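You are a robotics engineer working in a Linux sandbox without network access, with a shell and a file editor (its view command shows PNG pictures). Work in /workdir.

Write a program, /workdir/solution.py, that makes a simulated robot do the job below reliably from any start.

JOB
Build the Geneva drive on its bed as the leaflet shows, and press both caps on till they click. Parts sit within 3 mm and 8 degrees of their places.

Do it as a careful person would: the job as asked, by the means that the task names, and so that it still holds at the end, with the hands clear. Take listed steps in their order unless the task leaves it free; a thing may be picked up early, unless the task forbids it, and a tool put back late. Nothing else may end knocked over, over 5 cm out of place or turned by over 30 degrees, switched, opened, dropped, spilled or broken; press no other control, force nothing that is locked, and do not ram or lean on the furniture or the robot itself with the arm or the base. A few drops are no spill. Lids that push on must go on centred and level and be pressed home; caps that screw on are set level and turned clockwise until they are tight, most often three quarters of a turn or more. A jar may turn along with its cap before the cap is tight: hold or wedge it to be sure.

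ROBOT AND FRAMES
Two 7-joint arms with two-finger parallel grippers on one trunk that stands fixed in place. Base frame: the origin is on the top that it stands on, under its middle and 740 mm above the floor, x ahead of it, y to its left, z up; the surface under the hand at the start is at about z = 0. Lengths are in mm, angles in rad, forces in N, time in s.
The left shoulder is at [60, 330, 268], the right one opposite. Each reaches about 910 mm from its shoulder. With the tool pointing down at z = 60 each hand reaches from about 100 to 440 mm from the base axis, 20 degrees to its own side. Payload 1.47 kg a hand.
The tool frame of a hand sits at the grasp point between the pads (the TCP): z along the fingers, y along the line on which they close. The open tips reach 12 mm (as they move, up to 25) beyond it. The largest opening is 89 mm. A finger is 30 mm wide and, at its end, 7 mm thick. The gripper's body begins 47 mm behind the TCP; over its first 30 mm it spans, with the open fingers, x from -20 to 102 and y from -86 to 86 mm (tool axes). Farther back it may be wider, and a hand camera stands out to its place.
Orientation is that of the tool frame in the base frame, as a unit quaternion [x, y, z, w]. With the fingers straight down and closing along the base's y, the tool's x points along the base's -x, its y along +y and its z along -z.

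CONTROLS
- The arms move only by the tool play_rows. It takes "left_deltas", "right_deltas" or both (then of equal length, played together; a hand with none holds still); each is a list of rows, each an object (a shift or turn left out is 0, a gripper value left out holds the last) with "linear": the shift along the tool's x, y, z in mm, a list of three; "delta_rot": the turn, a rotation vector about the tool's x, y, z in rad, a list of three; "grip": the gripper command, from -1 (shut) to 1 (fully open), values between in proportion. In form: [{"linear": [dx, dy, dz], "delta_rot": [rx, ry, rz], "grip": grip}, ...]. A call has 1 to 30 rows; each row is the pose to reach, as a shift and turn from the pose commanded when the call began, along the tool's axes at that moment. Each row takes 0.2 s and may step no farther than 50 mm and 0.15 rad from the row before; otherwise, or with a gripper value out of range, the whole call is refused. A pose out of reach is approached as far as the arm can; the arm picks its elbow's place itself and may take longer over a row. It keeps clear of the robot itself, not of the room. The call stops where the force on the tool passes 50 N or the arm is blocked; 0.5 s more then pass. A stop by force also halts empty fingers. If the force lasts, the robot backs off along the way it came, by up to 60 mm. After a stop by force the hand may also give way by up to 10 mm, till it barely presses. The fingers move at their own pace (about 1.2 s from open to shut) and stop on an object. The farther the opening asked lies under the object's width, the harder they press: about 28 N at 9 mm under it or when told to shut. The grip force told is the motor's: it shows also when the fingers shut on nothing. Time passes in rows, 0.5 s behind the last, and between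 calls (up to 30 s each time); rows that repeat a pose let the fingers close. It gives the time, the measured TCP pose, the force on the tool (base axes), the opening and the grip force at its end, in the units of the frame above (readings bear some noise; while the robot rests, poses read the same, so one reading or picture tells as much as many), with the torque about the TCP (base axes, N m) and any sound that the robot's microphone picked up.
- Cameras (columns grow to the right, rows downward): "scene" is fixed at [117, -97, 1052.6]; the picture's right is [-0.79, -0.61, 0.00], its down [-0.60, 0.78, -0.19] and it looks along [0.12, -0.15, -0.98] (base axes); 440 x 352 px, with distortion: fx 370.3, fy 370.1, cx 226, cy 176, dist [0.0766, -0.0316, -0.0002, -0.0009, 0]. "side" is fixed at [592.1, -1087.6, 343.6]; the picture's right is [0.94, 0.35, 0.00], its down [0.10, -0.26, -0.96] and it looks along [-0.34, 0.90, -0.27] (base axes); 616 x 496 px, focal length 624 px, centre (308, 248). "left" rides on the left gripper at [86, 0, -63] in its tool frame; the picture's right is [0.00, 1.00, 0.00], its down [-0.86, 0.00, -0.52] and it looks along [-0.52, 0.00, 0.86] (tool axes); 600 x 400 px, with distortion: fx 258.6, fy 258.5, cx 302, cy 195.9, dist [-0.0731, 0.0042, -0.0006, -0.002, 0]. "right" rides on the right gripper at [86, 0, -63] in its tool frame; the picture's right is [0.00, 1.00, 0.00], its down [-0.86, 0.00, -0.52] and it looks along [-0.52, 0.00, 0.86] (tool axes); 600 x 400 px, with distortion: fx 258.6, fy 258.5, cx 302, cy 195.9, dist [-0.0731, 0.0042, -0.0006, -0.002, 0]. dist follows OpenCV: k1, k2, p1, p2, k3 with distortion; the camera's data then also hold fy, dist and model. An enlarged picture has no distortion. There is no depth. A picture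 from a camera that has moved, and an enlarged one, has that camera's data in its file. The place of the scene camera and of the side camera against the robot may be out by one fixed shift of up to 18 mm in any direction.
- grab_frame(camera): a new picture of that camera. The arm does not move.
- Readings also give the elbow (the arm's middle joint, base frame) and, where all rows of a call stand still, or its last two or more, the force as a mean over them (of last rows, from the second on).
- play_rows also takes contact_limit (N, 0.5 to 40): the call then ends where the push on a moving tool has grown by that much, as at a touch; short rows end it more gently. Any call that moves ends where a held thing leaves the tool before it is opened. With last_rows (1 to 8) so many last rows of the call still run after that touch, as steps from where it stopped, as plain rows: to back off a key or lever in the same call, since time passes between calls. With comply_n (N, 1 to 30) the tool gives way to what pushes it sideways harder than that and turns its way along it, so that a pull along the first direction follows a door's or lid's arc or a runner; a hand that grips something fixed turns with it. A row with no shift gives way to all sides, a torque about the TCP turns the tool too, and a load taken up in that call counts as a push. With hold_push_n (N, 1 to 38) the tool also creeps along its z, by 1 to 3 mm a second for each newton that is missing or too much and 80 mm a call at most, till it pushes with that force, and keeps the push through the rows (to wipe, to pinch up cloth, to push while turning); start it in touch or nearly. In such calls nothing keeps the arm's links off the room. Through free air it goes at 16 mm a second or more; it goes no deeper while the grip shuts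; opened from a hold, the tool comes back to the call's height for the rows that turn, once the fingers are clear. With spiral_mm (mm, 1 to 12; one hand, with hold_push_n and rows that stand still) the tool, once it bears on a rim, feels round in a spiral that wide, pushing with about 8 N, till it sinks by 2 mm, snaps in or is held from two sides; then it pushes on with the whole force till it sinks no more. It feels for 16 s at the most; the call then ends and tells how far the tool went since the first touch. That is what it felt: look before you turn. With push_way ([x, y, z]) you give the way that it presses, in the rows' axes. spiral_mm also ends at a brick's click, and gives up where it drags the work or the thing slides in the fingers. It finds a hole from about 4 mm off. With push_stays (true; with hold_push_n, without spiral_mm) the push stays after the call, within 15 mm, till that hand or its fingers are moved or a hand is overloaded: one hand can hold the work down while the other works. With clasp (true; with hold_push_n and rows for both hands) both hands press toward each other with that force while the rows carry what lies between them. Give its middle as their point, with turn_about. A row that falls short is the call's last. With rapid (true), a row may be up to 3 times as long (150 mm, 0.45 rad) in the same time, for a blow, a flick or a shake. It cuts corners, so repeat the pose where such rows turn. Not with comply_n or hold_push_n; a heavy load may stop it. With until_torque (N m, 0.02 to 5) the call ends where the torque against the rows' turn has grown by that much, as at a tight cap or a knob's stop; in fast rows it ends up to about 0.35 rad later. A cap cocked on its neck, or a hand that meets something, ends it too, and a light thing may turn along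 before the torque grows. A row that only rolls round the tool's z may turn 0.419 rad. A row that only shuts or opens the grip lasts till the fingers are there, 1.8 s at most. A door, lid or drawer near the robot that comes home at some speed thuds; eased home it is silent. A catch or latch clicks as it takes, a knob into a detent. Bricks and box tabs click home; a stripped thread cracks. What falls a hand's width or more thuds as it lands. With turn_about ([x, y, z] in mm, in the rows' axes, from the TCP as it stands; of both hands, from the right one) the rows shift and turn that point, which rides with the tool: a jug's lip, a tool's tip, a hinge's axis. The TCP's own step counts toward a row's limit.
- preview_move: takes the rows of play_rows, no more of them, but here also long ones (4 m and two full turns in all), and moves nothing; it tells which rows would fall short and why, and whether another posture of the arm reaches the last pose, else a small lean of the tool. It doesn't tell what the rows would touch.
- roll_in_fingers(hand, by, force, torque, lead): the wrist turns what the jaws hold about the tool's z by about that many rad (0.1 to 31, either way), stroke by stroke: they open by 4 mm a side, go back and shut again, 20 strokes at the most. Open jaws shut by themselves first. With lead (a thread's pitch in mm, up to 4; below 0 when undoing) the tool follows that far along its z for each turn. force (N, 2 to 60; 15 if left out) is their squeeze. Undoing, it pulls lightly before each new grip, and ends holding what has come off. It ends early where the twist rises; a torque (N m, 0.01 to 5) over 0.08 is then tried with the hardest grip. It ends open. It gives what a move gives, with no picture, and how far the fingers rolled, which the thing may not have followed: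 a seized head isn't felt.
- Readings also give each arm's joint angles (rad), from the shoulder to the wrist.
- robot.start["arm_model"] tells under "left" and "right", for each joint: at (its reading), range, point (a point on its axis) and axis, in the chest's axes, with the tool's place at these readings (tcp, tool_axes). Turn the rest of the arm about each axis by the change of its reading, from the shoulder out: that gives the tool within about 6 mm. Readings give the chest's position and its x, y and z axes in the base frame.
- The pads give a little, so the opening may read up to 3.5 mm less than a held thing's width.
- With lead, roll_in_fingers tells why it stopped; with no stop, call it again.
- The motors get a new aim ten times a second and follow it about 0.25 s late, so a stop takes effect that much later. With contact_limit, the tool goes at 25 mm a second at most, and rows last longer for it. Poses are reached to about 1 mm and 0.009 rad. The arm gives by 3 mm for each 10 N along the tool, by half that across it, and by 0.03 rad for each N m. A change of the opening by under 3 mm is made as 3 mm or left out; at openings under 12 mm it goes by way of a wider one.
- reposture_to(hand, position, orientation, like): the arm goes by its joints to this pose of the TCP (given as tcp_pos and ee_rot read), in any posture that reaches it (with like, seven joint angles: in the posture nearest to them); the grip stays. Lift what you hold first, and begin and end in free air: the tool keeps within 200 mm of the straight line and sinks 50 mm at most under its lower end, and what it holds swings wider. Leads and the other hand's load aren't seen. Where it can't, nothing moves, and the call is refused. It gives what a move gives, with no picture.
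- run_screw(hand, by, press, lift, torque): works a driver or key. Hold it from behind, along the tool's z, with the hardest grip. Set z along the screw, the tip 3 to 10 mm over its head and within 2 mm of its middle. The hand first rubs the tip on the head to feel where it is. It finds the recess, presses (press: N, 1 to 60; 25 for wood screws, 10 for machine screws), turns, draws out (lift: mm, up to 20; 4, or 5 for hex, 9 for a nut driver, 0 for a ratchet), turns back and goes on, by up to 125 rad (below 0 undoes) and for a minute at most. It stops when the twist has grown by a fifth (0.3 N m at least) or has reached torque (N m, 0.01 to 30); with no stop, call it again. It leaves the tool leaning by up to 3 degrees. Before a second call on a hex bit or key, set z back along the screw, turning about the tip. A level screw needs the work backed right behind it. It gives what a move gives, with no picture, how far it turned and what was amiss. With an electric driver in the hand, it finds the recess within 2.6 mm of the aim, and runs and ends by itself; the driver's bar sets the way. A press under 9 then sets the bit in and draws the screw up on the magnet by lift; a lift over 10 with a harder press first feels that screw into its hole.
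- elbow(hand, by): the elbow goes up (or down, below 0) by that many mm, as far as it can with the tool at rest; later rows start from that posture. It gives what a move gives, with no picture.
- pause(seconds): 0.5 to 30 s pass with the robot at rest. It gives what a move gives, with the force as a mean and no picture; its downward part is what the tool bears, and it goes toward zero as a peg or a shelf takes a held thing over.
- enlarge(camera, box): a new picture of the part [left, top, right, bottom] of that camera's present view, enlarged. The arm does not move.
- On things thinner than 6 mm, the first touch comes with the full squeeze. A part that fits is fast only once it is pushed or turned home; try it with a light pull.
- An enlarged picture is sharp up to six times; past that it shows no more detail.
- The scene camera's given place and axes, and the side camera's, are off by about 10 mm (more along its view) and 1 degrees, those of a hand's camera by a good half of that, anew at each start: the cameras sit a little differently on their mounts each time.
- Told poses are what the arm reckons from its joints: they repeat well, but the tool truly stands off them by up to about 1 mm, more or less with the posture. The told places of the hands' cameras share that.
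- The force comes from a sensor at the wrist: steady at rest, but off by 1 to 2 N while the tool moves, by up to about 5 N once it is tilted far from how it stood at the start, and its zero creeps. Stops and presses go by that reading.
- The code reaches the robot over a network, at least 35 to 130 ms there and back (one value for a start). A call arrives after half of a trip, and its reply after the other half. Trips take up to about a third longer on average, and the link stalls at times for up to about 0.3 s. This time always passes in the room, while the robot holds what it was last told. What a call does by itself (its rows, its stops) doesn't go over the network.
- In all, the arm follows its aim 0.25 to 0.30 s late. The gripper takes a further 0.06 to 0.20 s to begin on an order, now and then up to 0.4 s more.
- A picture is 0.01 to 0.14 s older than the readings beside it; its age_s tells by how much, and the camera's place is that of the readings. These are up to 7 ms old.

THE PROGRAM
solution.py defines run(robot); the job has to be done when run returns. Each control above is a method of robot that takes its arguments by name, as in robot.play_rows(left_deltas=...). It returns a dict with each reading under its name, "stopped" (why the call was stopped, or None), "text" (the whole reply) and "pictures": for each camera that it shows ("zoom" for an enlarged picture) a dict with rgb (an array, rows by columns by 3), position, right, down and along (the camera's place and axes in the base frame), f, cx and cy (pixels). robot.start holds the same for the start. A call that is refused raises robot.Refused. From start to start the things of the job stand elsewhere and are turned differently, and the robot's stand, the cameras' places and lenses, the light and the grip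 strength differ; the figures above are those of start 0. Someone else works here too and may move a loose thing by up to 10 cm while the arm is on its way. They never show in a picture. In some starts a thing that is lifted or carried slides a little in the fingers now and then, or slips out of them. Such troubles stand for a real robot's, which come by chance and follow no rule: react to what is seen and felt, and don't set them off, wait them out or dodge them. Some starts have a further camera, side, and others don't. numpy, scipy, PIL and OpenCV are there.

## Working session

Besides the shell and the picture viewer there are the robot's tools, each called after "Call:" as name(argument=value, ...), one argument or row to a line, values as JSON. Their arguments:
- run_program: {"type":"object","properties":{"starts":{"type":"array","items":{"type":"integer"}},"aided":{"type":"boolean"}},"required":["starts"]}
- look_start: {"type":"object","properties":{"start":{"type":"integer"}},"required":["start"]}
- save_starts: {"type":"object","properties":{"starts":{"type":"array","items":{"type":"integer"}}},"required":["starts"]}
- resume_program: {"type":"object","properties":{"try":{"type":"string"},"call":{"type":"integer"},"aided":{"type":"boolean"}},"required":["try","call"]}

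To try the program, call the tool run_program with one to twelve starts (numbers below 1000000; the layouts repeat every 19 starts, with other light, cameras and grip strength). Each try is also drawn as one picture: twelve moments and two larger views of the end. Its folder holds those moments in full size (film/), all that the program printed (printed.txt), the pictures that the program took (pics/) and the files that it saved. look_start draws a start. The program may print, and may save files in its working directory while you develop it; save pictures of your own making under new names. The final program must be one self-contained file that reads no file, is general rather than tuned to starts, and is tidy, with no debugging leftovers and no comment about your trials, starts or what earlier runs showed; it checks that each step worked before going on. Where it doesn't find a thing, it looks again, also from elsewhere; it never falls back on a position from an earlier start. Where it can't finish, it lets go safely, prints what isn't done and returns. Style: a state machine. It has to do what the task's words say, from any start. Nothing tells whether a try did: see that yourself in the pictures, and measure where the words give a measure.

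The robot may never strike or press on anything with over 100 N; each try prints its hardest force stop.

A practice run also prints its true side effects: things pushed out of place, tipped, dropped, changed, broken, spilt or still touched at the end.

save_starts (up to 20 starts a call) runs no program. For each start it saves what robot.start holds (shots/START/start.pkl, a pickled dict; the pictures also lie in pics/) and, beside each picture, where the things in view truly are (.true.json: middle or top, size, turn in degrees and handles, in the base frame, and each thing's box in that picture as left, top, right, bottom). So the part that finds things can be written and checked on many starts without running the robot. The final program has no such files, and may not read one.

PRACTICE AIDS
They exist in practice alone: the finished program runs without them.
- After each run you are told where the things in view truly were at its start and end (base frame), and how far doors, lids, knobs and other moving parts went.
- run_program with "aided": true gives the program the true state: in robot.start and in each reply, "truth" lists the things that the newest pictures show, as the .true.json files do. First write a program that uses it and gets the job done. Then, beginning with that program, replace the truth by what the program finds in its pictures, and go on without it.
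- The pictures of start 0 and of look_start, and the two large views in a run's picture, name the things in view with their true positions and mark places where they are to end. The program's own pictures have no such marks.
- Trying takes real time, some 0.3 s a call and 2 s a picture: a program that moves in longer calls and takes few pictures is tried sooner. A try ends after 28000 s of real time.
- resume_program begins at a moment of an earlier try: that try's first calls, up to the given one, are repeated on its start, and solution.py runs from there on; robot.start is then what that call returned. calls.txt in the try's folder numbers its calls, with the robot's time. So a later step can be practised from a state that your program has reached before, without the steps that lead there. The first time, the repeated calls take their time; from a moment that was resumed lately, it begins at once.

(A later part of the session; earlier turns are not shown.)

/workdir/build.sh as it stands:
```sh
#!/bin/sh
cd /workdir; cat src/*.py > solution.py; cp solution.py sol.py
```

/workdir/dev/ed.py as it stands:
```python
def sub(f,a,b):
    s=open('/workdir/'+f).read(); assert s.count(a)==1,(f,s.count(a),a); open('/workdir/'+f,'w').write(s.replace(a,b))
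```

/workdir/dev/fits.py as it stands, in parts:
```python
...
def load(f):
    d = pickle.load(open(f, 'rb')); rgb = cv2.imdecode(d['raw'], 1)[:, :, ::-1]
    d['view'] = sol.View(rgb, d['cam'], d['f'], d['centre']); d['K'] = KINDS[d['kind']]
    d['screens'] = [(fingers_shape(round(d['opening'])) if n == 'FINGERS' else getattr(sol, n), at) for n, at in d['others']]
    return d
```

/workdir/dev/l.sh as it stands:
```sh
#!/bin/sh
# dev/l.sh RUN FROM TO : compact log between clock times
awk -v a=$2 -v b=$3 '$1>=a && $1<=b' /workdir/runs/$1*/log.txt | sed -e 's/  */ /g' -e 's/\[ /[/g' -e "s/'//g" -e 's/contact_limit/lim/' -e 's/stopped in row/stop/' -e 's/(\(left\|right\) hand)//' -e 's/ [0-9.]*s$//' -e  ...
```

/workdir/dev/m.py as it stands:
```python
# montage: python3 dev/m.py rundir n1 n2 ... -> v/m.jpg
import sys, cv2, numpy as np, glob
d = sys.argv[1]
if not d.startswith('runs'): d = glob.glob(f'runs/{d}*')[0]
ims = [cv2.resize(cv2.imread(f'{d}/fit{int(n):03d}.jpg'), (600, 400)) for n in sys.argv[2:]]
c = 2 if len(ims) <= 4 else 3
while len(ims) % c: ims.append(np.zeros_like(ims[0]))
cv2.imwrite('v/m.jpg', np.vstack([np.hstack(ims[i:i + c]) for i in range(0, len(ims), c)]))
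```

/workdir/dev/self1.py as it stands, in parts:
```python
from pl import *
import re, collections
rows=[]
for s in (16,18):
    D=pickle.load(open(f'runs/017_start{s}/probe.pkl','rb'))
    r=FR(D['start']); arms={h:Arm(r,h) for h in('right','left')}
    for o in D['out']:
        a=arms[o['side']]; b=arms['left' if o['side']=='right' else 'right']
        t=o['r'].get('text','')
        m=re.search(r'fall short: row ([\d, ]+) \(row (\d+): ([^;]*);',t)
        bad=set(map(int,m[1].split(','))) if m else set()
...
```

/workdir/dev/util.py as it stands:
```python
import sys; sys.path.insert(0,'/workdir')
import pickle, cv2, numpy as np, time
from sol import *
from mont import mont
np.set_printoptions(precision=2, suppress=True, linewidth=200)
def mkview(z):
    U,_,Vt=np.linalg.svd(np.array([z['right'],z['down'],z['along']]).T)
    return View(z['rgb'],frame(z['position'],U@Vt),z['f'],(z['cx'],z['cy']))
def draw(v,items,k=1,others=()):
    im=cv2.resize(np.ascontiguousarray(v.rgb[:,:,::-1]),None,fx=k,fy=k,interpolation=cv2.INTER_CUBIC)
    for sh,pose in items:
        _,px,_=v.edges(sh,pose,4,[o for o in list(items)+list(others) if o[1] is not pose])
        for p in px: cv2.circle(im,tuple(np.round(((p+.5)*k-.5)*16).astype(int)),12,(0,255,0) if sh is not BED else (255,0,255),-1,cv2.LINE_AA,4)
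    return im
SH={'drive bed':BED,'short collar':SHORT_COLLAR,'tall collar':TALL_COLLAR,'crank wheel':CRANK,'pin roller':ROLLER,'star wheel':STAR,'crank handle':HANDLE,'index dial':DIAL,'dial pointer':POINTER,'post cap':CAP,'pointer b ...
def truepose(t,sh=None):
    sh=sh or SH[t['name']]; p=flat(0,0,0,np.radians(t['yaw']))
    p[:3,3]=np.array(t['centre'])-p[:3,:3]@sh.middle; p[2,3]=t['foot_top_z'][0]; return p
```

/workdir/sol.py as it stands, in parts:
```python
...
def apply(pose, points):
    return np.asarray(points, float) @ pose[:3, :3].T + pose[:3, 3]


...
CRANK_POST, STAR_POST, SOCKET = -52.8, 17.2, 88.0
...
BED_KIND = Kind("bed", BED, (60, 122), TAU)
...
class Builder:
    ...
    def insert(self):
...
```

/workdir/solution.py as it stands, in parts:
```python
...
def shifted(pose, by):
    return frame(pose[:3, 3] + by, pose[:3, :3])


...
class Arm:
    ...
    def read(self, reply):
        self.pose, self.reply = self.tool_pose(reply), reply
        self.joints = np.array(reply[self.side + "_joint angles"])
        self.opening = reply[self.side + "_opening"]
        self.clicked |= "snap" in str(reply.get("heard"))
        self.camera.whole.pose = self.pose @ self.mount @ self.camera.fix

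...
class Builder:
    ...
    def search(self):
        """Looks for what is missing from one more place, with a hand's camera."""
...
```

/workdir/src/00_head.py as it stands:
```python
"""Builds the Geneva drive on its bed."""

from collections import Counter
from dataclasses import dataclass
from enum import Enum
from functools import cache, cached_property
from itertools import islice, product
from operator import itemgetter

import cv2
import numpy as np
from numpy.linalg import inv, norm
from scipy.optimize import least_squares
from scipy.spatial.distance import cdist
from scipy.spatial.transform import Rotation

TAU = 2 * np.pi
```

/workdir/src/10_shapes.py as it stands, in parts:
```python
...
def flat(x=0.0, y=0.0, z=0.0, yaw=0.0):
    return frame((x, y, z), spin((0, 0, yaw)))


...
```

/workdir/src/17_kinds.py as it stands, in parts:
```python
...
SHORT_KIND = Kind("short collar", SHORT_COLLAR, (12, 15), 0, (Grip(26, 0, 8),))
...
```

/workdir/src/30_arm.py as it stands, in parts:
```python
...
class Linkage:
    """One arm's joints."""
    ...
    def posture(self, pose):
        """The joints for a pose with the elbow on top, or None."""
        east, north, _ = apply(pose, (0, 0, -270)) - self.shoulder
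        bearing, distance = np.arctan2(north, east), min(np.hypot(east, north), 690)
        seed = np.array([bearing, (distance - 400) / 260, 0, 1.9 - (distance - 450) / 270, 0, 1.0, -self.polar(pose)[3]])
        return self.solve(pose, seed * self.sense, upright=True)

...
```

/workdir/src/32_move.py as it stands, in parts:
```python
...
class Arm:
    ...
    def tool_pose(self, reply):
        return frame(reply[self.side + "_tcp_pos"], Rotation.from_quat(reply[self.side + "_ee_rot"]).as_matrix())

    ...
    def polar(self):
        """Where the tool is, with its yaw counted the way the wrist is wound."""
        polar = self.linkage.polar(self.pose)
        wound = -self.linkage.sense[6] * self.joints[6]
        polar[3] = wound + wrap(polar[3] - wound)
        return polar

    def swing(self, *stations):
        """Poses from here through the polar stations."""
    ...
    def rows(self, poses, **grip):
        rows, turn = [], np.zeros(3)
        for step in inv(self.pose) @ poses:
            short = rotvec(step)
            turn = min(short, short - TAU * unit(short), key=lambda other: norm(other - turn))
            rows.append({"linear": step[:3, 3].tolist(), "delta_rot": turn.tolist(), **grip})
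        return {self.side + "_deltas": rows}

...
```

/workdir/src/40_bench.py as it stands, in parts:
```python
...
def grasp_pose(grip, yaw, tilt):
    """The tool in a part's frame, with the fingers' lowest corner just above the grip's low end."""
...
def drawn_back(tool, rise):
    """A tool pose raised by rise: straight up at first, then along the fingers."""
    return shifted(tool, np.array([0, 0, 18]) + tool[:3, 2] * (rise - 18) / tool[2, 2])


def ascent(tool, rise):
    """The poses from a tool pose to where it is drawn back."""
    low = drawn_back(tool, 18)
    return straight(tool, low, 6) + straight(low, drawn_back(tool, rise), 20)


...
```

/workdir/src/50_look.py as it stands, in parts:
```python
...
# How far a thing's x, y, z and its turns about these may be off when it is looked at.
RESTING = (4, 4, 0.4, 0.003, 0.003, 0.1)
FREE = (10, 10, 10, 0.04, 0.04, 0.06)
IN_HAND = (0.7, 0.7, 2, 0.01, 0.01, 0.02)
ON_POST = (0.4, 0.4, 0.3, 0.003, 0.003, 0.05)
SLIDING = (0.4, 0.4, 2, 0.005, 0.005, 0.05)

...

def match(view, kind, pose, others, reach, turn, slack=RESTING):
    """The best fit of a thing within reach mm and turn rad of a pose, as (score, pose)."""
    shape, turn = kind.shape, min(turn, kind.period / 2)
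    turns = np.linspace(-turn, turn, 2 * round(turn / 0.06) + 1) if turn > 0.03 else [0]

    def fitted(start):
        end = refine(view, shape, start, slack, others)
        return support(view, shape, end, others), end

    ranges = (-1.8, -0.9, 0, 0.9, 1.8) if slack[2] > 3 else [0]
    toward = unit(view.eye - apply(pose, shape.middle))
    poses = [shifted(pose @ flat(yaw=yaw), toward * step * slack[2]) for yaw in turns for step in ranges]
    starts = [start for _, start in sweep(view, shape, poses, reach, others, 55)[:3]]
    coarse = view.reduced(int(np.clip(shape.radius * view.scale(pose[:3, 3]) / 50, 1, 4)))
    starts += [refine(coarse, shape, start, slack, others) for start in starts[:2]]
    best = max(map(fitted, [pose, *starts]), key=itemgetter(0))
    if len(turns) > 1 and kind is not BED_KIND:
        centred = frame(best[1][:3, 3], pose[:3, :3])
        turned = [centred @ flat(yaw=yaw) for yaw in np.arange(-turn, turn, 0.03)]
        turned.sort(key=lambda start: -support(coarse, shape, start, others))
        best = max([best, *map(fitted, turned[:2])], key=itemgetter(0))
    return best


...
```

```bash
cd /workdir; python3 - <<'E'
import json,glob
for s in (2,5,12,13,14):
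    T={}
    for f in glob.glob(f'shots/{s}/pics/*.true.json'):
        d=json.load(open(f)); 
        for t in (d if isinstance(d,list) else d.get('things',d)): T[(t['name'],tuple(t['centre']))]=t
    for (n,c) in T:
        for sh in ((60,-330),(60,330),(0,0)):
            r=((c[0]-sh[0])**2+(c[1]-sh[1])**2)**.5
            if r<190: print(s,n,c,sh,round(r))
E
cat src/00_head.py src/10_shapes.py src/15_parts.py src/17_kinds.py src/20_vision.py src/22_fit.py src/24_camera.py src/26_find.py src/30_arm.py src/32_move.py src/40_bench.py > solution.py
cat >> solution.py <<'E'

def run(robot):
    L = open("log.txt", "w")
    class A(Arm):
        def __init__(s, robot, side):
            s.robot, s.side = robot, side
            s.linkage = Linkage(robot.start["arm_model"][side], np.array(robot.start["chest position"]))
            s.pose = s.tool_pose(robot.start); s.joints = np.array(robot.start[side + "_joint angles"])
    a = A(robot, "right"); g = SHORT_KIND.grips[0]
    print(a.joints, file=L)
    part = flat(160, -331)
    for tilt, yaws in ((-0.58, (0, 0.3, -0.3)), (-0.65, (0,)), (-0.75, (0,)), (0.55, (2.9, -2.9)), (0.72, (2.9, -2.9, 2.6, -2.6)), (0.9, (2.9, -2.9, 2.6, -2.6, 2.3, -2.3)), (1.1, (2.9, -2.9, 2.6, -2.6, 2.3, -2.3))):
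        for yaw in yaws:
            tool = part @ grasp_pose(g, yaw, tilt)
            end = a.linkage.polar(drawn_back(tool, 100)); 
            poses = a.swing(np.r_[0, 300, 200, 0, 0, 0, 0], np.r_[0, 300, 200, yaw, 0, 0, 0], end)
            poses = poses[::-(len(poses) // 22 + 1)][::-1] + ascent(tool, 100)[-2::-1] + [tool]
            t = robot.preview_move(**a.rows(poses[-30:]))["text"]
            j = a.linkage.posture(tool)
            print(tilt, yaw, len(poses), None if j is None else np.round(j, 2), t[t.find("(") - 30:][:260] if "fall short" in t else "ok", file=L, flush=True)
E
```

```text
2 short collar (158.0, -332.0, 4.0) (60, -330) 98
2 crank wheel (124.0, 183.0, 22.0) (60, 330) 160
2 crank handle (166.0, -90.0, 20.0) (0, 0) 189
5 short collar (132.0, -224.0, 4.0) (60, -330) 128
5 crank handle (125.0, 17.0, 20.0) (0, 0) 126
5 post cap (216.0, -236.0, 8.0) (60, -330) 182
12 crank wheel (166.0, 35.0, 22.0) (0, 0) 170
12 pin roller (86.0, -215.0, 5.0) (60, -330) 118
13 crank wheel (202.0, -347.0, 22.0) (60, -330) 143
13 crank handle (139.0, -98.0, 20.0) (0, 0) 170
13 dial pointer (156.0, 10.0, 34.0) (0, 0) 156
13 pointer block (154.0, 11.0, 11.0) (0, 0) 154
14 crank wheel (-40.0, -214.0, 22.0) (60, -330) 153
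14 crank handle (111.0, -17.0, 20.0) (0, 0) 112
```

Call:
resume_program(
  try="018_start2",
  call=51,
)

```text
start 2: the program ran to its end; ended at 77 s after 23 calls; force stops 0; side effects: none; picture: runs/019_start2/film.png
truly, at the start (base frame, mm): drive bed middle [330.0, -248.0, 38.0], turned 129.0 degrees; short collar middle [158.0, -332.0, 4.0], turned -101.0 degrees; tall collar middle [540.0, -550.0, 9.0], turned 115.0 degrees; crank wheel middle [124.0, 183.0, 22.0], turned 121.0 degrees; pin roller middle [223.0, -104.0, 5.0], turned 69.0 degrees; star wheel middle [594.0, -340.0, 17.0], turned -160.0 degrees; crank handle middle [166.0, -90.0, 20.0], turned 28.0 degrees; index dial middle [581.0, -175.0, 5.0], turned -44.0 degrees; dial pointer middle [434.0, -41.0, 34.0], turned -22.0 degrees; post cap middle [521.0, -437.0, 8.0], turned -168.0 degrees; post cap middle [385.0, -438.0, 8.0], turned 22.0 degrees; pointer block middle [433.0, -40.0, 11.0], turned -22.0 degrees; leaflet middle [567.0, 63.0, 133.0], turned -47.0 degrees
truly, at the end (base frame, mm): drive bed middle [330.0, -248.0, 38.0], turned 129.0 degrees; short collar middle [158.0, -332.0, 4.0], turned -101.0 degrees; tall collar middle [540.0, -550.0, 9.0], turned 115.0 degrees; crank wheel middle [124.0, 183.0, 22.0], turned 121.0 degrees; pin roller middle [223.0, -104.0, 5.0], turned 69.0 degrees; star wheel middle [594.0, -340.0, 17.0], turned -160.0 degrees; crank handle middle [166.0, -90.0, 20.0], turned 28.0 degrees; index dial middle [581.0, -175.0, 5.0], turned -44.0 degrees; dial pointer middle [434.0, -41.0, 34.0], turned -22.0 degrees; post cap middle [521.0, -437.0, 8.0], turned -168.0 degrees; post cap middle [385.0, -438.0, 8.0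], turned 22.0 degrees; pointer block middle [433.0, -40.0, 11.0], turned -22.0 degrees
```

```bash
cd /workdir; cut -c1-300 runs/019_start2/log.txt
```

```text
[ 0.098 -0.438 -0.106  2.794 -0.038  1.361  0.035]
-0.58 0 20 [-0.   -0.27  0.    3.01 -0.    0.98 -0.  ] all short: row 16, 17, 18, 19 (row 16: the arm would meet the robot's body; short by 5.0 mm and 0.0 rad; another posture of the arm reaches the last pose)
-0.58 0.3 22 [ 0.15 -0.28  0.    3.02 -0.1   0.98 -0.07] short: row 18, 19, 20, 21, 22 (row 18: the arm would meet the robot's body; short by 18.0 mm and 0.0 rad; another posture of the arm reaches the last pose)
-0.58 -0.3 22 [-0.16 -0.28 -0.    3.02  0.09  0.98  0.06] short: row 18, 19, 20, 21, 22 (row 18: the arm would meet the robot's body; short by 17.0 mm and 0.0 rad; another posture of the arm reaches the last pose)
-0.65 0 21 [-0.   -0.17  0.    2.95 -0.    1.01 -0.  ]  would fall short: row 17, 18 (row 17: the arm would meet the robot's body; short by 4.0 mm and 0.0 rad; another posture of the arm reaches the last pose)
-0.75 0 22 [-0.   -0.04 -0.    2.86 -0.    1.07 -0.  ] hand would fall short: row 19 (row 19: the arm would meet the robot's body; short by 5.0 mm and 0.0 rad; another posture of the arm reaches the last pose)
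0.55 2.9 25 None t: row 20, 21, 22, 23, 24, 25 (row 20: the arm would meet the robot's body; short by 7.0 mm and 0.0 rad; no clear posture reaches the last pose from here)
0.55 -2.9 25 None t: row 20, 21, 22, 23, 24, 25 (row 20: the arm would meet the robot's body; short by 6.0 mm and 0.0 rad; no clear posture reaches the last pose from here)
0.72 2.9 26 None all short: row 23, 24, 25, 26 (row 23: the arm would meet the robot's body; short by 9.0 mm and 0.0 rad; another posture of the arm reaches the last pose)
0.72 -2.9 26 None all short: row 23, 24, 25, 26 (row 23: the arm would meet the robot's body; short by 10.0 mm and 0.0 rad; another posture of the arm reaches the last pose)
0.72 2.6 26 None short: row 22, 23, 24, 25, 26 (row 22: the arm would meet the robot's body; short by 21.0 mm and 0.0 rad; no clear posture reaches the last pose from here)
0.72 -2.6 26 None t: row 21, 22, 23, 24, 25, 26 (row 21: the arm would meet the robot's body; short by 3.0 mm and 0.0 rad; no clear posture reaches the last pose from here)
0.9 2.9 28 None short: row 24, 25, 26, 27, 28 (row 24: the arm would meet the robot's body; short by 4.0 mm and 0.0 rad; another posture of the arm reaches the last pose)
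0.9 -2.9 28 None short: row 24, 25, 26, 27, 28 (row 24: the arm would meet the robot's body; short by 5.0 mm and 0.0 rad; another posture of the arm reaches the last pose)
0.9 2.6 26 None all short: row 23, 24, 25, 26 (row 23: the arm would meet the robot's body; short by 13.0 mm and 0.0 rad; another posture of the arm reaches the last pose)
0.9 -2.6 26 None all short: row 23, 24, 25, 26 (row 23: the arm would meet the robot's body; short by 14.0 mm and 0.0 rad; another posture of the arm reaches the last pose)
0.9 2.3 26 None t: row 21, 22, 23, 24, 25, 26 (row 21: the arm would meet the robot's body; short by 4.0 mm and 0.0 rad; no clear posture reaches the last pose from here)
0.9 -2.3 26 None t: row 21, 22, 23, 24, 25, 26 (row 21: the arm would meet the robot's body; short by 5.0 mm and 0.0 rad; no clear posture reaches the last pose from here)
1.1 2.9 32 None ok
1.1 -2.9 32 None ok
1.1 2.6 31 None short: row 26, 27, 28, 29, 30 (row 26: the arm would meet the robot's body; short by 7.0 mm and 0.0 rad; another posture of the arm reaches the last pose)
1.1 -2.6 31 None short: row 26, 27, 28, 29, 30 (row 26: the arm would meet the robot's body; short by 7.0 mm and 0.0 rad; another posture of the arm reaches the last pose)
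1.1 2.3 30 None short: row 26, 27, 28, 29, 30 (row 26: the arm would meet the robot's body; short by 15.0 mm and 0.0 rad; no clear posture reaches the last pose from here; it does with the tool turned by [-0.087, -0.192, -0.157] rad about the base axes)
1.1 -2.3 30 None short: row 26, 27, 28, 29, 30 (row 26: the arm would meet the robot's body; short by 16.0 mm and 0.0 rad; no clear posture reaches the last pose from here; it does with the tool turned by [0.192, -0.175, 0.0] rad about the base axes)
```

```bash
cd /workdir; python3 - <<'E'
s=open('solution.py').read()
s=s[:s.index("    for tilt, yaws in ((-0.58")]
s+='''    import re
    for tilt in (-0.58, -0.45, -0.3):
      for up in (0, 10, 20, 30, 45, 60, 80, 100):
        tool = shifted(part @ grasp_pose(g, 0, tilt), (0, 0, up))
        poses = [shifted(tool, (d, 0, 0)) for d in range(100, -31, -5)]
        t = robot.preview_move(**a.rows(poses))["text"]
        m = re.search(r"short: row ([\\d, ]*)", t)
        print(tilt, up, [round(a.linkage.polar(poses[int(k) - 1])[1]) for k in m[1].split(",")] if m else "ok", t[t.find("("):][:60] if m else "", file=L, flush=True)
'''
open('solution.py','w').write(s)
E
```

```text
(no output)
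```

Call:
resume_program(
  try="018_start2",
  call=51,
)

```text
start 2: the program ran to its end; ended at 77 s after 24 calls; force stops 0; side effects: none; picture: runs/020_start2/film.png
truly, at the start (base frame, mm): drive bed middle [330.0, -248.0, 38.0], turned 129.0 degrees; short collar middle [158.0, -332.0, 4.0], turned -101.0 degrees; tall collar middle [540.0, -550.0, 9.0], turned 115.0 degrees; crank wheel middle [124.0, 183.0, 22.0], turned 121.0 degrees; pin roller middle [223.0, -104.0, 5.0], turned 69.0 degrees; star wheel middle [594.0, -340.0, 17.0], turned -160.0 degrees; crank handle middle [166.0, -90.0, 20.0], turned 28.0 degrees; index dial middle [581.0, -175.0, 5.0], turned -44.0 degrees; dial pointer middle [434.0, -41.0, 34.0], turned -22.0 degrees; post cap middle [521.0, -437.0, 8.0], turned -168.0 degrees; post cap middle [385.0, -438.0, 8.0], turned 22.0 degrees; pointer block middle [433.0, -40.0, 11.0], turned -22.0 degrees; leaflet middle [567.0, 63.0, 133.0], turned -47.0 degrees
truly, at the end (base frame, mm): drive bed middle [330.0, -248.0, 38.0], turned 129.0 degrees; short collar middle [158.0, -332.0, 4.0], turned -101.0 degrees; tall collar middle [540.0, -550.0, 9.0], turned 115.0 degrees; crank wheel middle [124.0, 183.0, 22.0], turned 121.0 degrees; pin roller middle [223.0, -104.0, 5.0], turned 69.0 degrees; star wheel middle [594.0, -340.0, 17.0], turned -160.0 degrees; crank handle middle [166.0, -90.0, 20.0], turned 28.0 degrees; index dial middle [581.0, -175.0, 5.0], turned -44.0 degrees; dial pointer middle [434.0, -41.0, 34.0], turned -22.0 degrees; post cap middle [521.0, -437.0, 8.0], turned -168.0 degrees; post cap middle [385.0, -438.0, 8.0], turned 22.0 degrees; pointer block middle [433.0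, -40.0, 11.0], turned -22.0 degrees
```

```bash
cd /workdir; cut -c1-200 runs/020_start2/log.txt
```

```text
[ 0.098 -0.438 -0.106  2.794 -0.038  1.361  0.035]
-0.58 0 [95, 90, 85, 80, 75] (row 23: the arm would meet the robot's body; short by 3.0 m
-0.58 10 [100, 95, 90, 85, 80, 75] (row 22: the arm would meet the robot's body; short by 5.0 m
-0.58 20 [105, 100, 95, 90, 85, 80, 75] (row 21: the arm would meet the robot's body; short by 3.0 m
-0.58 30 [105, 100, 95, 90, 85, 80, 75] (row 21: the arm would meet the robot's body; short by 3.0 m
-0.58 45 [105, 100, 95, 90, 85, 80, 75] (row 21: the arm would meet the robot's body; short by 3.0 m
-0.58 60 [105, 100, 95, 90, 85, 80, 75] (row 21: the arm would meet the robot's body; short by 3.0 m
-0.58 80 [90, 85, 80, 75] (row 24: the arm would meet the robot's body; short by 7.0 m
-0.58 100 [90, 85, 80, 75] (row 24: the arm would meet the robot's body; short by 7.0 m
-0.45 0 [92, 87, 82, 77, 72] (row 23: the arm would meet the robot's body; short by 5.0 m
-0.45 10 [97, 92, 87, 82, 77, 72] (row 22: the arm would meet the robot's body; short by 5.0 m
-0.45 20 [102, 97, 92, 87, 82, 77, 72] (row 21: the arm would meet the robot's body; short by 4.0 m
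-0.45 30 [102, 97, 92, 87, 82, 77, 72] (row 21: the arm would meet the robot's body; short by 4.0 m
-0.45 45 [102, 97, 92, 87, 82, 77, 72] (row 21: the arm would meet the robot's body; short by 4.0 m
-0.45 60 [102, 97, 92, 87, 82, 77, 72] (row 21: the arm would meet the robot's body; short by 4.0 m
-0.45 80 [92, 87, 82, 77, 72] (row 23: the arm would meet the robot's body; short by 4.0 m
-0.45 100 [87, 82, 77, 72] (row 24: the arm would meet the robot's body; short by 8.0 m
-0.3 0 [96, 91, 86, 81, 76, 71] (row 22: the arm would meet the robot's body; short by 7.0 m
-0.3 10 [96, 91, 86, 81, 76, 71] (row 22: the arm would meet the robot's body; short by 6.0 m
-0.3 20 [96, 91, 86, 81, 76, 71] (row 22: the arm would meet the robot's body; short by 7.0 m
-0.3 30 [96, 91, 86, 81, 76, 71] (row 22: the arm would meet the robot's body; short by 8.0 m
-0.3 45 [96, 91, 86, 81, 76, 71] (row 22: the arm would meet the robot's body; short by 8.0 m
-0.3 60 [101, 96, 91, 86, 81, 76, 71] (row 21: the arm would meet the robot's body; short by 3.0 m
-0.3 80 [96, 91, 86, 81, 76, 71] (row 22: the arm would meet the robot's body; short by 6.0 m
-0.3 100 [86, 81, 76, 71] (row 24: the arm would meet the robot's body; short by 7.0 m
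```

```bash
cd /workdir; cat dev/fits.py dev/inh.py dev/inh2.py; python3 dev/inh2.py 018 2>&1 | cut -c1-220 | head -90
```

```text
from util import *
import sol, glob
KINDS = {k.name: k for k in SEARCH_ORDER}
def load(f):
    d = pickle.load(open(f, 'rb')); rgb = cv2.imdecode(d['raw'], 1)[:, :, ::-1]
    d['view'] = sol.View(rgb, d['cam'], d['f'], d['centre']); d['K'] = KINDS[d['kind']]
    d['screens'] = [(fingers_shape(round(d['opening'])) if n == 'FINGERS' else getattr(sol, n), at) for n, at in d['others']]
    return d
# true and estimated in-hand pose (tool axes) along the states
from fits import *
from pl import NM
import collections
S=collections.defaultdict(list)
for dd in sorted(glob.glob(f'runs/{sys.argv[1]}_*')):
    base=None
    for f in sorted(glob.glob(dd+'/fit*.pkl')):
        d=pickle.load(open(f,'rb')); K=KINDS[d['kind']]
        if d['kind']=='bed' and d['state']!='align' or d['tool'] is None or not d['truth']: continue
        T=[t for t in d['truth'] if t['name']==NM[d['kind']]]
        if not T: continue
        m=apply(d['pose'],K.shape.middle); t=min(T,key=lambda t:norm(m-t['centre']))
        ax=pointing_down(np.arctan2(d['tool'][0,1],-d['tool'][1,1]))*(1,1,-1)
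        e=(m-t['centre'])@ax; loc=(np.array(t['centre'])-d['tool'][:3,3])@d['tool'][:3,:3]
        held=d['args'][0]==5
        if norm(e)<5: S[d['kind'],d['state']+('H' if held else '')].append(e)
        if d['state']=='grasp': base=(d['kind'],np.array(t['centre']))
        if held and d['state']=='carry': base=(d['kind'],loc)
        if held and d['state']!='carry' and (norm(loc-base[1])>1.8 or t['tilt']>3): print(f[5:],d['kind'],d['state'],'slid',loc-base[1],t['tilt'])
        if held and d['state']=='carry' and norm(m-apply(d['start'],K.shape.middle))>2: print(f[5:],d['kind'],'moved',(m-apply(d['start'],K.shape.middle))@d['tool'][:3,:3],t['tilt'])
for k in sorted(S):
    if k[1] in ('grasp','alignH','align'): print(k,len(S[k]),np.mean(S[k],0),np.std(S[k],0))
# true in-hand change between grasp and carry (horizontal along tool x, y, vertical)
from fits import *
from pl import NM
import collections
S=collections.defaultdict(list)
for dd in sorted(sum((glob.glob(f'runs/{a}_*') for a in sys.argv[1:]),[])):
    if dd.endswith('016_start2'): continue
    e0=None
    for f in sorted(glob.glob(dd+'/fit*.pkl')):
        d=pickle.load(open(f,'rb')); K=KINDS[d['kind']]
        if d['kind']=='bed' or d['tool'] is None or not d['truth']: continue
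        T=[t for t in d['truth'] if t['name']==NM[d['kind']]]
        if not T: continue
        m=apply(d['pose'],K.shape.middle); t=min(T,key=lambda t:norm(m-t['centre']))
        ax=pointing_down(np.arctan2(d['tool'][0,1],-d['tool'][1,1]))*(1,1,-1)
        if d['state']=='grasp': e0=(m-t['centre'])@ax
        if d['args'][0]==5 and d['state']=='carry' and e0 is not None:
            s=(t['centre']-apply(d['start'],K.shape.middle))@ax+e0; e0=None; S[d['kind']].append(s)
            if norm(s[[0,2]])>1.9 or t['tilt']>2: print(f[5:],d['kind'],s,'part tilt',t['tilt'],'tool tilt %.0f'%np.degrees(np.arcsin(d['tool'][2,0])))
for k in S: print(k,len(S[k]),np.median(S[k],0),np.std(S[k],0))
018_start1/fit033.pkl crank wheel [-0.69  2.18 -2.9 ] part tilt 1 tool tilt -0
018_start6/fit094.pkl cap [ 2.07 -0.56 -5.2 ] part tilt 0 tool tilt -1
018_start7/fit059.pkl handle [-2.02  1.44 -1.84] part tilt 4 tool tilt 1
018_start7/fit089.pkl cap [ 0.16  1.36 -2.13] part tilt 1 tool tilt 22
short collar 7 [0.12 0.33 0.2 ] [0.47 0.69 0.25]
tall collar 7 [ 0.18  0.09 -0.3 ] [0.54 0.55 0.19]
crank wheel 7 [-0.43  0.22 -0.4 ] [0.49 0.93 0.93]
roller 7 [-0.07 -0.03  0.21] [0.49 0.58 0.37]
star wheel 5 [0.2  0.31 0.32] [0.42 0.38 0.38]
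handle 5 [-0.26  0.41  0.36] [0.81 0.73 0.9 ]
dial 5 [-0.19  0.9   0.13] [0.4  0.35 0.3 ]
pointer 5 [ 0.16  0.33 -0.54] [0.29 0.48 0.45]
cap 10 [ 0.25  0.87 -0.4 ] [0.75 0.69 1.59]
```

```bash
cd /workdir; python3 dev/inh.py 018 2>&1 | cut -c1-220 | tail -32; python3 dev/s.py 018 | cut -c1-260 | grep -v "^    "
```

```text
018_start1/fit033.pkl crank wheel moved [0.26 1.   2.19] 1
018_start4/fit016.pkl short collar insert slid [-0.43 -0.59 -2.03] 12
018_start4/fit017.pkl short collar moved [-4.42  0.01 -0.6 ] 12
018_start4/fit019.pkl short collar align slid [-0.29 -0.07  0.14] 12
018_start4/fit021.pkl short collar insert slid [-0.25 -0.34  0.56] 11
018_start6/fit077.pkl pointer moved [-1.26  0.45  1.61] 0
018_start6/fit094.pkl cap moved [1.55 0.2  5.39] 0
018_start7/fit056.pkl handle set_down slid [-463.77  306.3   -12.76] 0
018_start7/fit089.pkl cap moved [-0.78  0.53  1.99] 1
('bed', 'align') 60 [0.15 0.38 1.55] [0.78 0.56 0.4 ]
('cap', 'alignH') 10 [-1.08  0.71 -0.97] [0.22 0.52 0.38]
('cap', 'grasp') 10 [-0.74  0.82 -1.11] [0.39 0.58 0.54]
('crank wheel', 'align') 12 [-0.36  0.52 -0.79] [0.31 0.61 0.38]
('crank wheel', 'alignH') 7 [-0.4   0.34 -0.29] [0.5  0.57 0.45]
('crank wheel', 'grasp') 7 [-0.45  0.44 -0.79] [0.35 0.75 0.31]
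('dial', 'alignH') 5 [-0.3   0.7  -0.23] [0.32 0.68 0.2 ]
('dial', 'grasp') 5 [-0.12  0.88 -0.19] [0.44 0.23 0.31]
('handle', 'alignH') 5 [-0.16  0.71 -0.42] [0.27 0.32 0.49]
('handle', 'grasp') 7 [-0.29  0.62 -0.12] [0.45 0.6  0.32]
('pointer', 'alignH') 5 [-1.07  0.58 -0.54] [0.64 0.59 0.7 ]
('pointer', 'grasp') 5 [ 0.65  0.5  -0.2 ] [0.71 0.52 0.28]
('roller', 'alignH') 7 [-2.22  0.42 -1.42] [0.62 0.54 0.34]
('roller', 'grasp') 7 [-1.3   0.35 -0.84] [0.68 0.49 0.25]
('short collar', 'alignH') 9 [-1.07  0.47 -0.76] [1.12 0.57 0.75]
('short collar', 'grasp') 7 [-0.07  0.32 -0.03] [0.5  0.61 0.38]
('star wheel', 'align') 5 [ 0.11  0.58 -0.05] [0.28 0.44 0.12]
('star wheel', 'alignH') 5 [-0.09  0.33 -0.41] [0.17 0.85 0.16]
('star wheel', 'grasp') 6 [ 0.06  0.63 -0.13] [0.27 0.5  0.25]
('tall collar', 'alignH') 7 [-1.2   0.41 -0.57] [0.4  0.73 0.33]
('tall collar', 'grasp') 7 [-0.26  0.4  -0.69] [0.5  0.56 0.34]
0 END 449.4 shor(-1.7,0.4,-1.6) tall(-0.6,0.7,0.0) cran(0.2,0.9,-0.9) roll(-0.9,0.1,-1.1) star(-0.6,-0.1,0.8) hand(0.8,-0.2,-0.7) dial(-0.5,-0.3,-0.2) poin(-1.3,-0.1,-0.2) cap @(-1.5,0.5,-0.2) cap @(-0.8,0.8,0.8)
1 END 561.1 shor(-0.6,0.1,-0.3) tall(-0.7,0.6,-0.4) cran~(-0.8,0.3,-0.3) roll@(-0.6,3.1,-2.3) star(-0.2,-0.4,0.7) hand(-0.0,0.2,-0.0) dial(-0.7,0.4,-0.1) poin(-1.6,-0.2,-0.5) cap @(-0.8,0.2,0.6) cap @(-0.2,-0.6,0.9)
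2 END 145.5 
3 END 680.0 shor(-0.2,0.5,-0.5) tall(-1.1,0.2,-0.1) cran(-0.4,0.1,0.1) roll@(12.0,-1.0,-3.6)
4 END 514.7 shor(-0.6,-0.0,1.9) tall(-0.1,-0.2,0.0) cran(0.0,0.4,-0.8) roll(-2.3,-0.6,-1.8) star(0.5,-0.3,0.5) hand(-0.1,0.1,-0.3) dial(0.1,0.4,-0.1) poin(-1.0,0.0,-0.2) cap (-0.3,0.3,0.8) cap (-1.4,-0.3,1.2)
5 END 370.8 shor(-1.7,0.3,-1.2) tall(-1.1,0.3,-0.3) cran(-0.6,0.2,-0.7) roll@(7.5,1.5,-2.7)
6 END 714.8 shor(-1.2,0.5,-1.4) tall(-0.9,-0.3,-1.0) cran(0.2,0.5,-0.5) roll(-1.0,0.0,-1.7) star(-0.2,-0.4,0.1) hand(-0.0,0.6,-0.6) dial(-0.1,-0.4,-0.3) poin(-1.3,0.3,-0.1) cap @(-2.6,0.2,1.4) cap @(3.4,0.3,0.6)
7 END 557.2 shor(-0.6,-0.1,-1.1) tall(-0.8,0.3,-0.3) cran(-0.8,-0.6,-0.2) roll(-1.4,0.0,-1.3) star(0.7,-0.7,-1.2) hand(0.1,-0.6,0.4) dial(-0.1,0.2,0.3) poin(-1.1,-0.0,-0.3) cap (-0.0,0.3,0.4) cap @(-1.6,-0.3,1.1)
```

```bash
cd /workdir; grep -n "force\b\|passed" runs/018_start4/log.txt | head -3 | cut -c1-200; dev/l.sh 018_start4 85 135 230 | grep -v "fit"
```

```text
96: 135.8 #103    play l 16 [-5.6 -0.1 14.6] {'comply_n': 1, 'contact_limit': 5} p [333.6  35.   45.2] F [ 0.1 -0.8  0.4] T [15. -4.  5.] o 26.0 q5 -1.2 stopped in row 15 (left hand): the force on the
 89.0 #54 play l 8 [-3.7 -0.1 91.3] {lim: 5} p [710. -31.4 27. ] F [0.1 0. 0. ] o 37.5 
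 90.0 #56 play l 1 [0.8 -0.2 -2.3] p [710.3 -31.8 29.4] F [-0.3 -0.3 0. ] o 37.5 
 91.6 #57 play l 2 [0. 0. 0.] p [710.6 -31.7 29.9] F [0. -0.2 0.1] o 26.0 
 93.9 #58 play l 8 [3.5 -0. -90.7] p [698.3 -24.8 118.9] F [0. -0.1 -0.3] o 26.0 
 93.9 #58 CARRY short collar 
 96.8 #60 play l 11 [-334.2 131.3 -74.9] p [335.7 32.1 126.6] F [0.2 -0.2 -0.4] o 26.0 
 96.8 #62 ALIGN short collar 
 98.0 #63 play l 1 [-1.2 -1.3 7.7] p [337.3 32.4 119.5] F [0. -0.1 -0.5] o 26.0 rel [1. -0.2 73.7] [-0.1 0.1 -0.1]
 98.8 #65 play l 1 [-1.6 -0. 4.4] {lim: 5} p [336.1 33.3 114.3] F [0. 0. -0.5] o 26.0 rel [-0.6 -0.1 68.5] [-0. 0.2 -0.1]
 100.2 #68 play l 2 [-0.2 0.2 4.5] {lim: 5} p [336.8 32.7 110.6] F [-0.1 -0.2 -0.5] o 26.0 rel [0.7 -0.5 64.8] [-0. -0.2 -0. ]
 100.2 #68 INSERT short collar 
 103.3 #69 play l 13 [-2.6 0. 12.5] {comply_n: 1, lim: 14} p [336.9 32.3 99.2] F [-0.2 0.4 3.1] o 26.0 rel [0.9 -0.2 53.4] [0.1 0.1 0.1]
 104.3 #70 play l 9 [-8. -0. 39.6] {comply_n: 1, lim: 12} p [337.3 32. 99. ] F [0.8 -1. -0.4] o 26.0 stop 3 : LIMIT; the commanded pose now lies on the rows line, as far along as the tool got rel [1.5 -0.2 53.2] [-0.1 -0.1 0.2]
 105.6 #71 play l 20 [-4. -0. 19.3] {comply_n: 1, lim: 5} p [337. 32.1 97.7] F [0.9 -0.7 0.4] o 26.0 stop 4 : LIMIT; the commanded pose now lies on the rows line, as far along as the tool got rel [1.2 -0.1 51.9] [-0.1 -0. 0.1]
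 105.6 #72 !! Trouble it stops 51.9 mm short
 105.6 #72 RECOVER short collar 
 107.8 #73 paus l 0 {seconds: 1.5} p [337. 32.1 97.7] F [0.6 -0.4 0.1] o 26.0 
 109.0 #74 play l 3 [4.2 0. -20.7] p [336.5 32.4 119.3] F [0. -0.2 -0.5] o 26.0 
 109.0 #74 CARRY short collar 
 110.3 #76 play l 3 [1.8 -0.3 -9.4] p [337.1 32.4 128.4] F [0. -0.1 -0.4] o 26.0 
 110.3 #78 ALIGN short collar 
 111.5 #79 play l 1 [-2.2 -0. 9.5] p [336.5 32.4 119.1] F [0. -0.2 -0.4] o 26.0 rel [0.1 0. 73.4] [0.1 -0.1 0.1]
 112.3 #81 play l 1 [-0.7 -0.4 4.4] {lim: 5} p [337.3 33.2 113.6] F [0.2 -0.2 -0.5] o 26.0 rel [0.2 -1. 67.9] [0.1 0. -0.4]
 113.6 #84 play l 2 [-0.9 0.8 4. ] {lim: 5} p [337.2 32.3 110.4] F [0. 0.1 -0.5] o 26.0 rel [0.9 -0.2 64.9] [-0.1 0. 0.1]
 113.6 #84 INSERT short collar 
 116.8 #85 play l 13 [-2.6 -0. 12.6] {comply_n: 1, lim: 14} p [337. 32.3 97.9] F [1.8 -1.8 -0.4] o 26.0 rel [0.8 -0.1 52.4] [-0.1 -0.1 0.1]
 117.7 #86 play l 8 [-8. -0.1 38.5] {comply_n: 1, lim: 12} p [337. 32. 97.] F [1.1 -1.1 -1.1] o 26.0 stop 2 : LIMIT; the commanded pose now lies on the rows line, as far along as the tool got rel [0.9 0.1 51.5] [0. 0. 0.1]
 119.0 #87 play l 20 [-4. -0. 19.4] {comply_n: 1, lim: 5} p [337. 32.1 97. ] F [0.3 -0.4 -0.1] o 26.0 stop 4 : LIMIT; the commanded pose now lies on the rows line, as far along as the tool got rel [0.9 0.1 51.5] [-0.1 0. 0.1]
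 119.0 #88 !! Trouble it stops 53.7 mm short
 119.0 #88 RECOVER short collar 
 121.3 #89 paus l 0 {seconds: 1.5} p [337. 32. 97.] F [0.2 -0.3 -0.1] o 26.0 
 122.4 #90 play l 3 [3.9 0. -18.9] p [337. 31.7 116.2] F [0.1 -0.1 -0.6] o 25.5 
 122.4 #90 CARRY short collar 
 123.7 #92 play l 3 [-0.2 0.5 -10.2] p [335.6 33.5 126.1] F [0.1 -0.2 -0.6] o 25.5 
 123.7 #94 ALIGN short collar 
 124.9 #95 play l 1 [-4.3 0.2 8.5] p [334.2 34.1 116.7] F [0. -0.4 -0.6] o 25.5 rel [0.2 0.5 73. ] [-0.2 0.3 -0.1]
 125.7 #97 play l 1 [-1.4 -0.7 3.8] {lim: 5} p [334.8 34.9 112.6] F [-0.1 -0.2 -0.3] o 25.5 rel [0.3 -0.9 68.9] [-0. -0.5 -0. ]
 127.1 #100 play l 2 [-2.1 0.4 4.9] {lim: 5} p [334.5 34.7 106.2] F [-0.2 -0.1 -0.5] o 25.5 rel [0.2 -0.2 62.9] [-0. 0.2 -0.3]
 127.1 #100 INSERT short collar 
 129.9 #101 play l 11 [-3.9 -0.1 10.2] {comply_n: 1, lim: 14} p [333.8 34.6 96.4] F [0. -0.2 -0.5] o 25.5 rel [-0.3 0.4 53.1] [-0. 0.2 -0.3]
 132.2 #102 play l 9 [-14.4 -0.2 37.5] {comply_n: 1, lim: 12} p [334.1 35. 55.9] F [0. -0.2 -0.4] o 25.5 q5 -0.9 rel [-0.3 -0.2 12.6] [-0.1 0.1 -0.1]
```

```bash
cd /workdir; sed -n 96,99p runs/018_start4/log.txt | cut -c1-700; grep -h "force stop\|hardest" runs/018_start4/*.txt | head; ls runs/018_start4 | grep -v fit; sed -n 100,104p runs/018_start4/calls.txt
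```

```text
 135.8 #103    play l 16 [-5.6 -0.1 14.6] {'comply_n': 1, 'contact_limit': 5} p [333.6  35.   45.2] F [ 0.1 -0.8  0.4] T [15. -4.  5.] o 26.0 q5 -1.2 stopped in row 15 (left hand): the force on the tool passed its limit at 63 N (the readings are from after the stop) {'stops so far': '1, the hardest at 63 N'} rel [-0.6 -0.   1.9] [ 0.2 -0.2 -0.2]
 135.8 #103 RELEASE short collar 
 137.2 #104    play l 2 [-0.  0. -0.]  p [333.8  34.8  43.9] F [-0.2  0.   0.7] T [ 4. -1.  2.] o 37.3 q5 -1.2  {'stops so far': '1, the hardest at 63 N'} rel [-0.4  0.2  0.6] [-0.1  0.2 -0.1]
 138.8 #105    play l 5 [ 26.1   0.4 -68.2]  p [333.5  34.6 117.1] F [ 0.1  0.  -0.4] T [ 0. -1.  0.] o 37.3   {'stops so far': '1, the hardest at 63 N'} 
 135.8 #103    play l 16 [-5.6 -0.1 14.6] {'comply_n': 1, 'contact_limit': 5} p [333.6  35.   45.2] F [ 0.1 -0.8  0.4] T [15. -4.  5.] o 26.0 q5 -1.2 stopped in row 15 (left hand): the force on the tool passed its limit at 63 N (the readings are from after the stop) {'stops so far': '1, the hardest at 63 N'} rel [-0.6 -0.   1.9] [ 0.2 -0.2 -0.2]
 137.2 #104    play l 2 [-0.  0. -0.]  p [333.8  34.8  43.9] F [-0.2  0.   0.7] T [ 4. -1.  2.] o 37.3 q5 -1.2  {'stops so far': '1, the hardest at 63 N'} rel [-0.4  0.2  0.6] [-0.1  0.2 -0.1]
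 138.8 #105    play l 5 [ 26.1   0.4 -68.2]  p [333.5  34.6 117.1] F [ 0.1  0.  -0.4] T [ 0. -1.  0.] o 37.3   {'stops so far': '1, the hardest at 63 N'} 
 140.6 #106    play l 2 [-0. -0. -0.]  p [333.7  34.5 117.1] F [ 0.1 -0.2 -0.3] T [3. 1. 1.] o 88.8   {'stops so far': '1, the hardest at 63 N'} 
 144.1 #110    play l 9 [272.3 -33.3 103.1]  p [ 577.2 -128.2  117.9] F [-0.4 -0.1 -0.6] T [ 0. -7.  2.] o 88.8   {'stops so far': '1, the hardest at 63 N'} 
 145.5 #112    play l 1 [ 0.6  0.1 -0.7]  p [ 577.7 -128.2  119.4] F [ 0.2 -0.2 -0.3] T [4. 1. 1.] o 37.3   {'stops so far': '1, the hardest at 63 N'} 
 149.8 #114    play l 8 [-3.6  0.3 90.6] {'contact_limit': 5} p [ 588.  -137.2   29.4] F [ 0.1 -0.2 -0.3] T [3. 0. 1.] o 37.3   {'stops so far': '1, the hardest at 63 N'} 
 150.8 #116    play l 1 [ 0.6  1.8 -0.7]  p [ 586.6 -139.2   30.4] F [ 0.  -0.2 -0.3] T [2. 0. 0.] o 37.3   {'stops so far': '1, the hardest at 63 N'} 
 152.3 #117    play l 2 [ 0.  0. -0.]  p [ 586.7 -139.3   30.6] F [ 0.   0.1 -0.2] T [ 3. -2.  1.] o 26.0   {'stops so far': '1, the hardest at 63 N'} 
 154.7 #118    play l 8 [  3.4  -0.1 -89.9]  p [ 576.5 -129.7  119.5] F [ 0.3 -0.2 -0.7] T [3. 4. 1.] o 26.0   {'stops so far': '1, the hardest at 63 N'} 
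calls.txt
film
film.png
log.txt
pics
printed.txt
solution.py
100 127.1 s play_rows
101 129.9 s play_rows
102 132.2 s play_rows
103 135.8 s play_rows
104 137.2 s play_rows
```

```bash
cd /workdir; cat dev/ed.py; python3 - <<'E'
import sys; sys.path.insert(0,'dev')
from ed import sub
sub('src/50_look.py','''RESTING = (4, 4, 0.4, 0.003, 0.003, 0.1)''','''RESTING = (4, 4, 0.03, 0.0003, 0.0003, 0.1)''')
sub('src/50_look.py','''ON_POST = (0.4, 0.4, 0.3, 0.003, 0.003, 0.05)
SLIDING = (0.4, 0.4, 2, 0.005, 0.005, 0.05)''','''ON_POST = (1, 1, 0.03, 0.0003, 0.0003, 0.05)
SLIDING = (0.7, 0.7, 2, 0.005, 0.005, 0.05)''')
sub('src/50_look.py','''        best = max([best, *map(fitted, turned[:2])], key=itemgetter(0))
    return best
''','''        best = max([best, *map(fitted, turned[:2])], key=itemgetter(0))
    return best[0], weigh_range(view, shape, best[1], pose, slack)
''')
sub('src/50_look.py','''def match(view''','''def weigh_range(view, shape, seen, expected, slack):
    """Moves a fitted pose along the line of sight toward the expected one, as a thing's size tells its range only roughly."""
    middle = apply(seen, shape.middle)
    ray, error = middle - view.eye, middle - apply(expected, shape.middle)
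    weighed = ray / np.square(slack[:3])
    return shifted(seen, -ray * (weighed @ error) / (weighed @ ray + (shape.radius / 0.2) ** 2))


def match(view''')
E
./build.sh; cat dev/util.py | head -30; cat > dev/bedt.py <<'E'
# replay bed fits with the run's first (calibrated) bed pose as prior; scatter of the posts
from fits import *
for dd in sorted(glob.glob(f'runs/{sys.argv[1]}_*')):
    b0=None; out=[]; E=[]
    for f in sorted(glob.glob(dd+'/fit*.pkl')):
        d=pickle.load(open(f,'rb'))
        if d['kind']!='bed' or d['state'] not in('carry','align','check'): continue
        d=load(f)
        if b0 is None: b0=d['start']
        delta=b0@inv(d['start'])
        others=[(s,at if k==0 or norm(at[:3,3]-d['tool'][:3,3])<60 and at[2,3]>70 else delta@at) for k,(s,at) in enumerate(d['screens'])]
        sc,p=sol.match(d['view'],BED_KIND,b0,others,8,0)
        e=(apply(p,[(CRANK_POST,0,76),(STAR_POST,0,76)])-apply(b0,[(CRANK_POST,0,76),(STAR_POST,0,76)])); E.append(e.ravel())
        if norm(e,axis=1).max()>1.5 or sc<0.55: out.append(f"{f[-7:-4]}{d['state'][:2]} {sc:.2f} {e[0].round(1)} {e[1].round(1)}")
    if E: print(dd[5:],len(E),np.mean(E,0).round(1),np.std(E,0).round(2)); print(*('    '+o+'\n' for o in out[:8]),end='')
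E
python3 dev/bedt.py 018
```

```text
def sub(f,a,b):
    s=open('/workdir/'+f).read(); assert s.count(a)==1,(f,s.count(a),a); open('/workdir/'+f,'w').write(s.replace(a,b))
import sys; sys.path.insert(0,'/workdir')
import pickle, cv2, numpy as np, time
from sol import *
from mont import mont
np.set_printoptions(precision=2, suppress=True, linewidth=200)
def mkview(z):
    U,_,Vt=np.linalg.svd(np.array([z['right'],z['down'],z['along']]).T)
    return View(z['rgb'],frame(z['position'],U@Vt),z['f'],(z['cx'],z['cy']))
def draw(v,items,k=1,others=()):
    im=cv2.resize(np.ascontiguousarray(v.rgb[:,:,::-1]),None,fx=k,fy=k,interpolation=cv2.INTER_CUBIC)
    for sh,pose in items:
        _,px,_=v.edges(sh,pose,4,[o for o in list(items)+list(others) if o[1] is not pose])
        for p in px: cv2.circle(im,tuple(np.round(((p+.5)*k-.5)*16).astype(int)),12,(0,255,0) if sh is not BED else (255,0,255),-1,cv2.LINE_AA,4)
    return im
SH={'drive bed':BED,'short collar':SHORT_COLLAR,'tall collar':TALL_COLLAR,'crank wheel':CRANK,'pin roller':ROLLER,'star wheel':STAR,'crank handle':HANDLE,'index dial':DIAL,'dial pointer':POINTER,'post cap':CAP,'pointer block':BLOCK}
def truepose(t,sh=None):
    sh=sh or SH[t['name']]; p=flat(0,0,0,np.radians(t['yaw']))
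    p[:3,3]=np.array(t['centre'])-p[:3,:3]@sh.middle; p[2,3]=t['foot_top_z'][0]; return p
018_start0 30 [ 0.3  0.   0.   0.4 -0.  -0. ] [0.18 0.31 0.02 0.19 0.29 0.01]
018_start1 30 [-0.3 -0.7  0.  -0.3 -0.8 -0. ] [0.41 0.43 0.02 0.39 0.4  0.01]
    042ca 0.81 [ 0.3 -1.6  0. ] [ 0.3 -1.5 -0. ]
018_start3 12 [-0.2 -0.2  0.  -0.1 -0.2 -0. ] [0.17 0.08 0.03 0.15 0.11 0.01]
018_start4 34 [-0.4  0.1  0.  -0.4 -0.1 -0. ] [0.21 0.18 0.02 0.2  0.19 0.01]
018_start5 12 [-0.1 -0.5  0.  -0.  -0.5 -0. ] [0.12 0.21 0.03 0.12 0.22 0.01]
018_start6 29 [ 0.5  0.4  0.   0.5  0.3 -0. ] [0.59 0.67 0.02 0.62 0.63 0.01]
    056ca 0.58 [1.7 2.  0. ] [ 1.9  1.9 -0. ]
     059al 0.55 [1.9 2.3 0. ] [2.  2.2 0. ]
     088al 0.62 [ 1.8  1.3 -0. ] [1.8 1.3 0. ]
     089ch 0.58 [ 1.5  1.6 -0. ] [1.5 1.6 0. ]
     097al 0.59 [ 1.6  1.3 -0. ] [1.7 1.2 0. ]
018_start7 30 [-0.2 -0.2  0.  -0.1 -0.2 -0. ] [0.41 0.25 0.02 0.35 0.25 0.01]
```

```bash
cd /workdir; python3 dev/m.py 018_start6 56 59 88 97; grep -n "fit56 \|fit59 \|fit88 \|fit97 \|fit55 \|fit52 \|fit50 \|fit93 \|mount" runs/018_start6/log.txt | cut -c1-200
```

```text
23:  44.5 #32   mount [ 1.5 -1.  -1. ] [-0.7  0.5  0.1] misfit [2.5 1.7 0.6 0.8 1.5] err [-0.6 -0.7  1.5] -0.0 tilt 0
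24:  44.5 #32   mount [ 1.2 -1.2 -1.4] [-0.8  0.6  0. ] misfit [1.3 0.6 0.6 1.2] err [-0.6 -0.8  1.5] 0.0 tilt 0
184: 238.4 #181   fit50 bed 0.85 moved [0.1 0.1 0.1] [ 0.   0.  -0.1] err [-0.7 -0.8  1.8] -0.1 tilt 0 0.1s
196: 253.5 #190   fit52 star wheel 0.81 moved [-0.1 -0.2 -0.1] [-0.3  0.3 -0.2] err [ 0.3 -0.2  0. ] -0.1 tilt 0 0.2s
210: 274.9 #203   fit55 handle 0.68 moved [-0.4 -0.4 -0.3] [-0.1  0.5 -0.7] err [ 0.2 -0.1 -1. ] 0.1 tilt 0 0.1s
211: 274.9 #204   fit56 bed 0.61 moved [2.1 2.  0.9] [-0.1  0.5  0.1] err [1.4 1.3 2.6] 0.1 tilt 0 0.1s
217: 278.3 #210   fit59 bed 0.62 moved [ 0.4  0.3 -0.1] [0.1 0.1 0.1] err [1.8 1.6 2.5] 0.2 tilt 0 0.1s
315: 384.6 #296   fit88 bed 0.65 moved [1.6 1.5 0.2] [-0.2  0.4 -0. ] err [1.4 0.4 2.1] 0.1 tilt 0 0.1s
348: 423.6 #325   fit93 cap 0.83 moved [0.1 0.1 0.2] [ 0.3 -0.1 -1.8] err [-0.4 -0.  -1.1] 0.0 tilt 0 0.1s
360: 432.4 #337   fit97 bed 0.63 moved [1.5 1.2 0. ] [-0.2  0.3 -0.1] err [1.3 0.6 2.1] 0.1 tilt 0 0.1s
```

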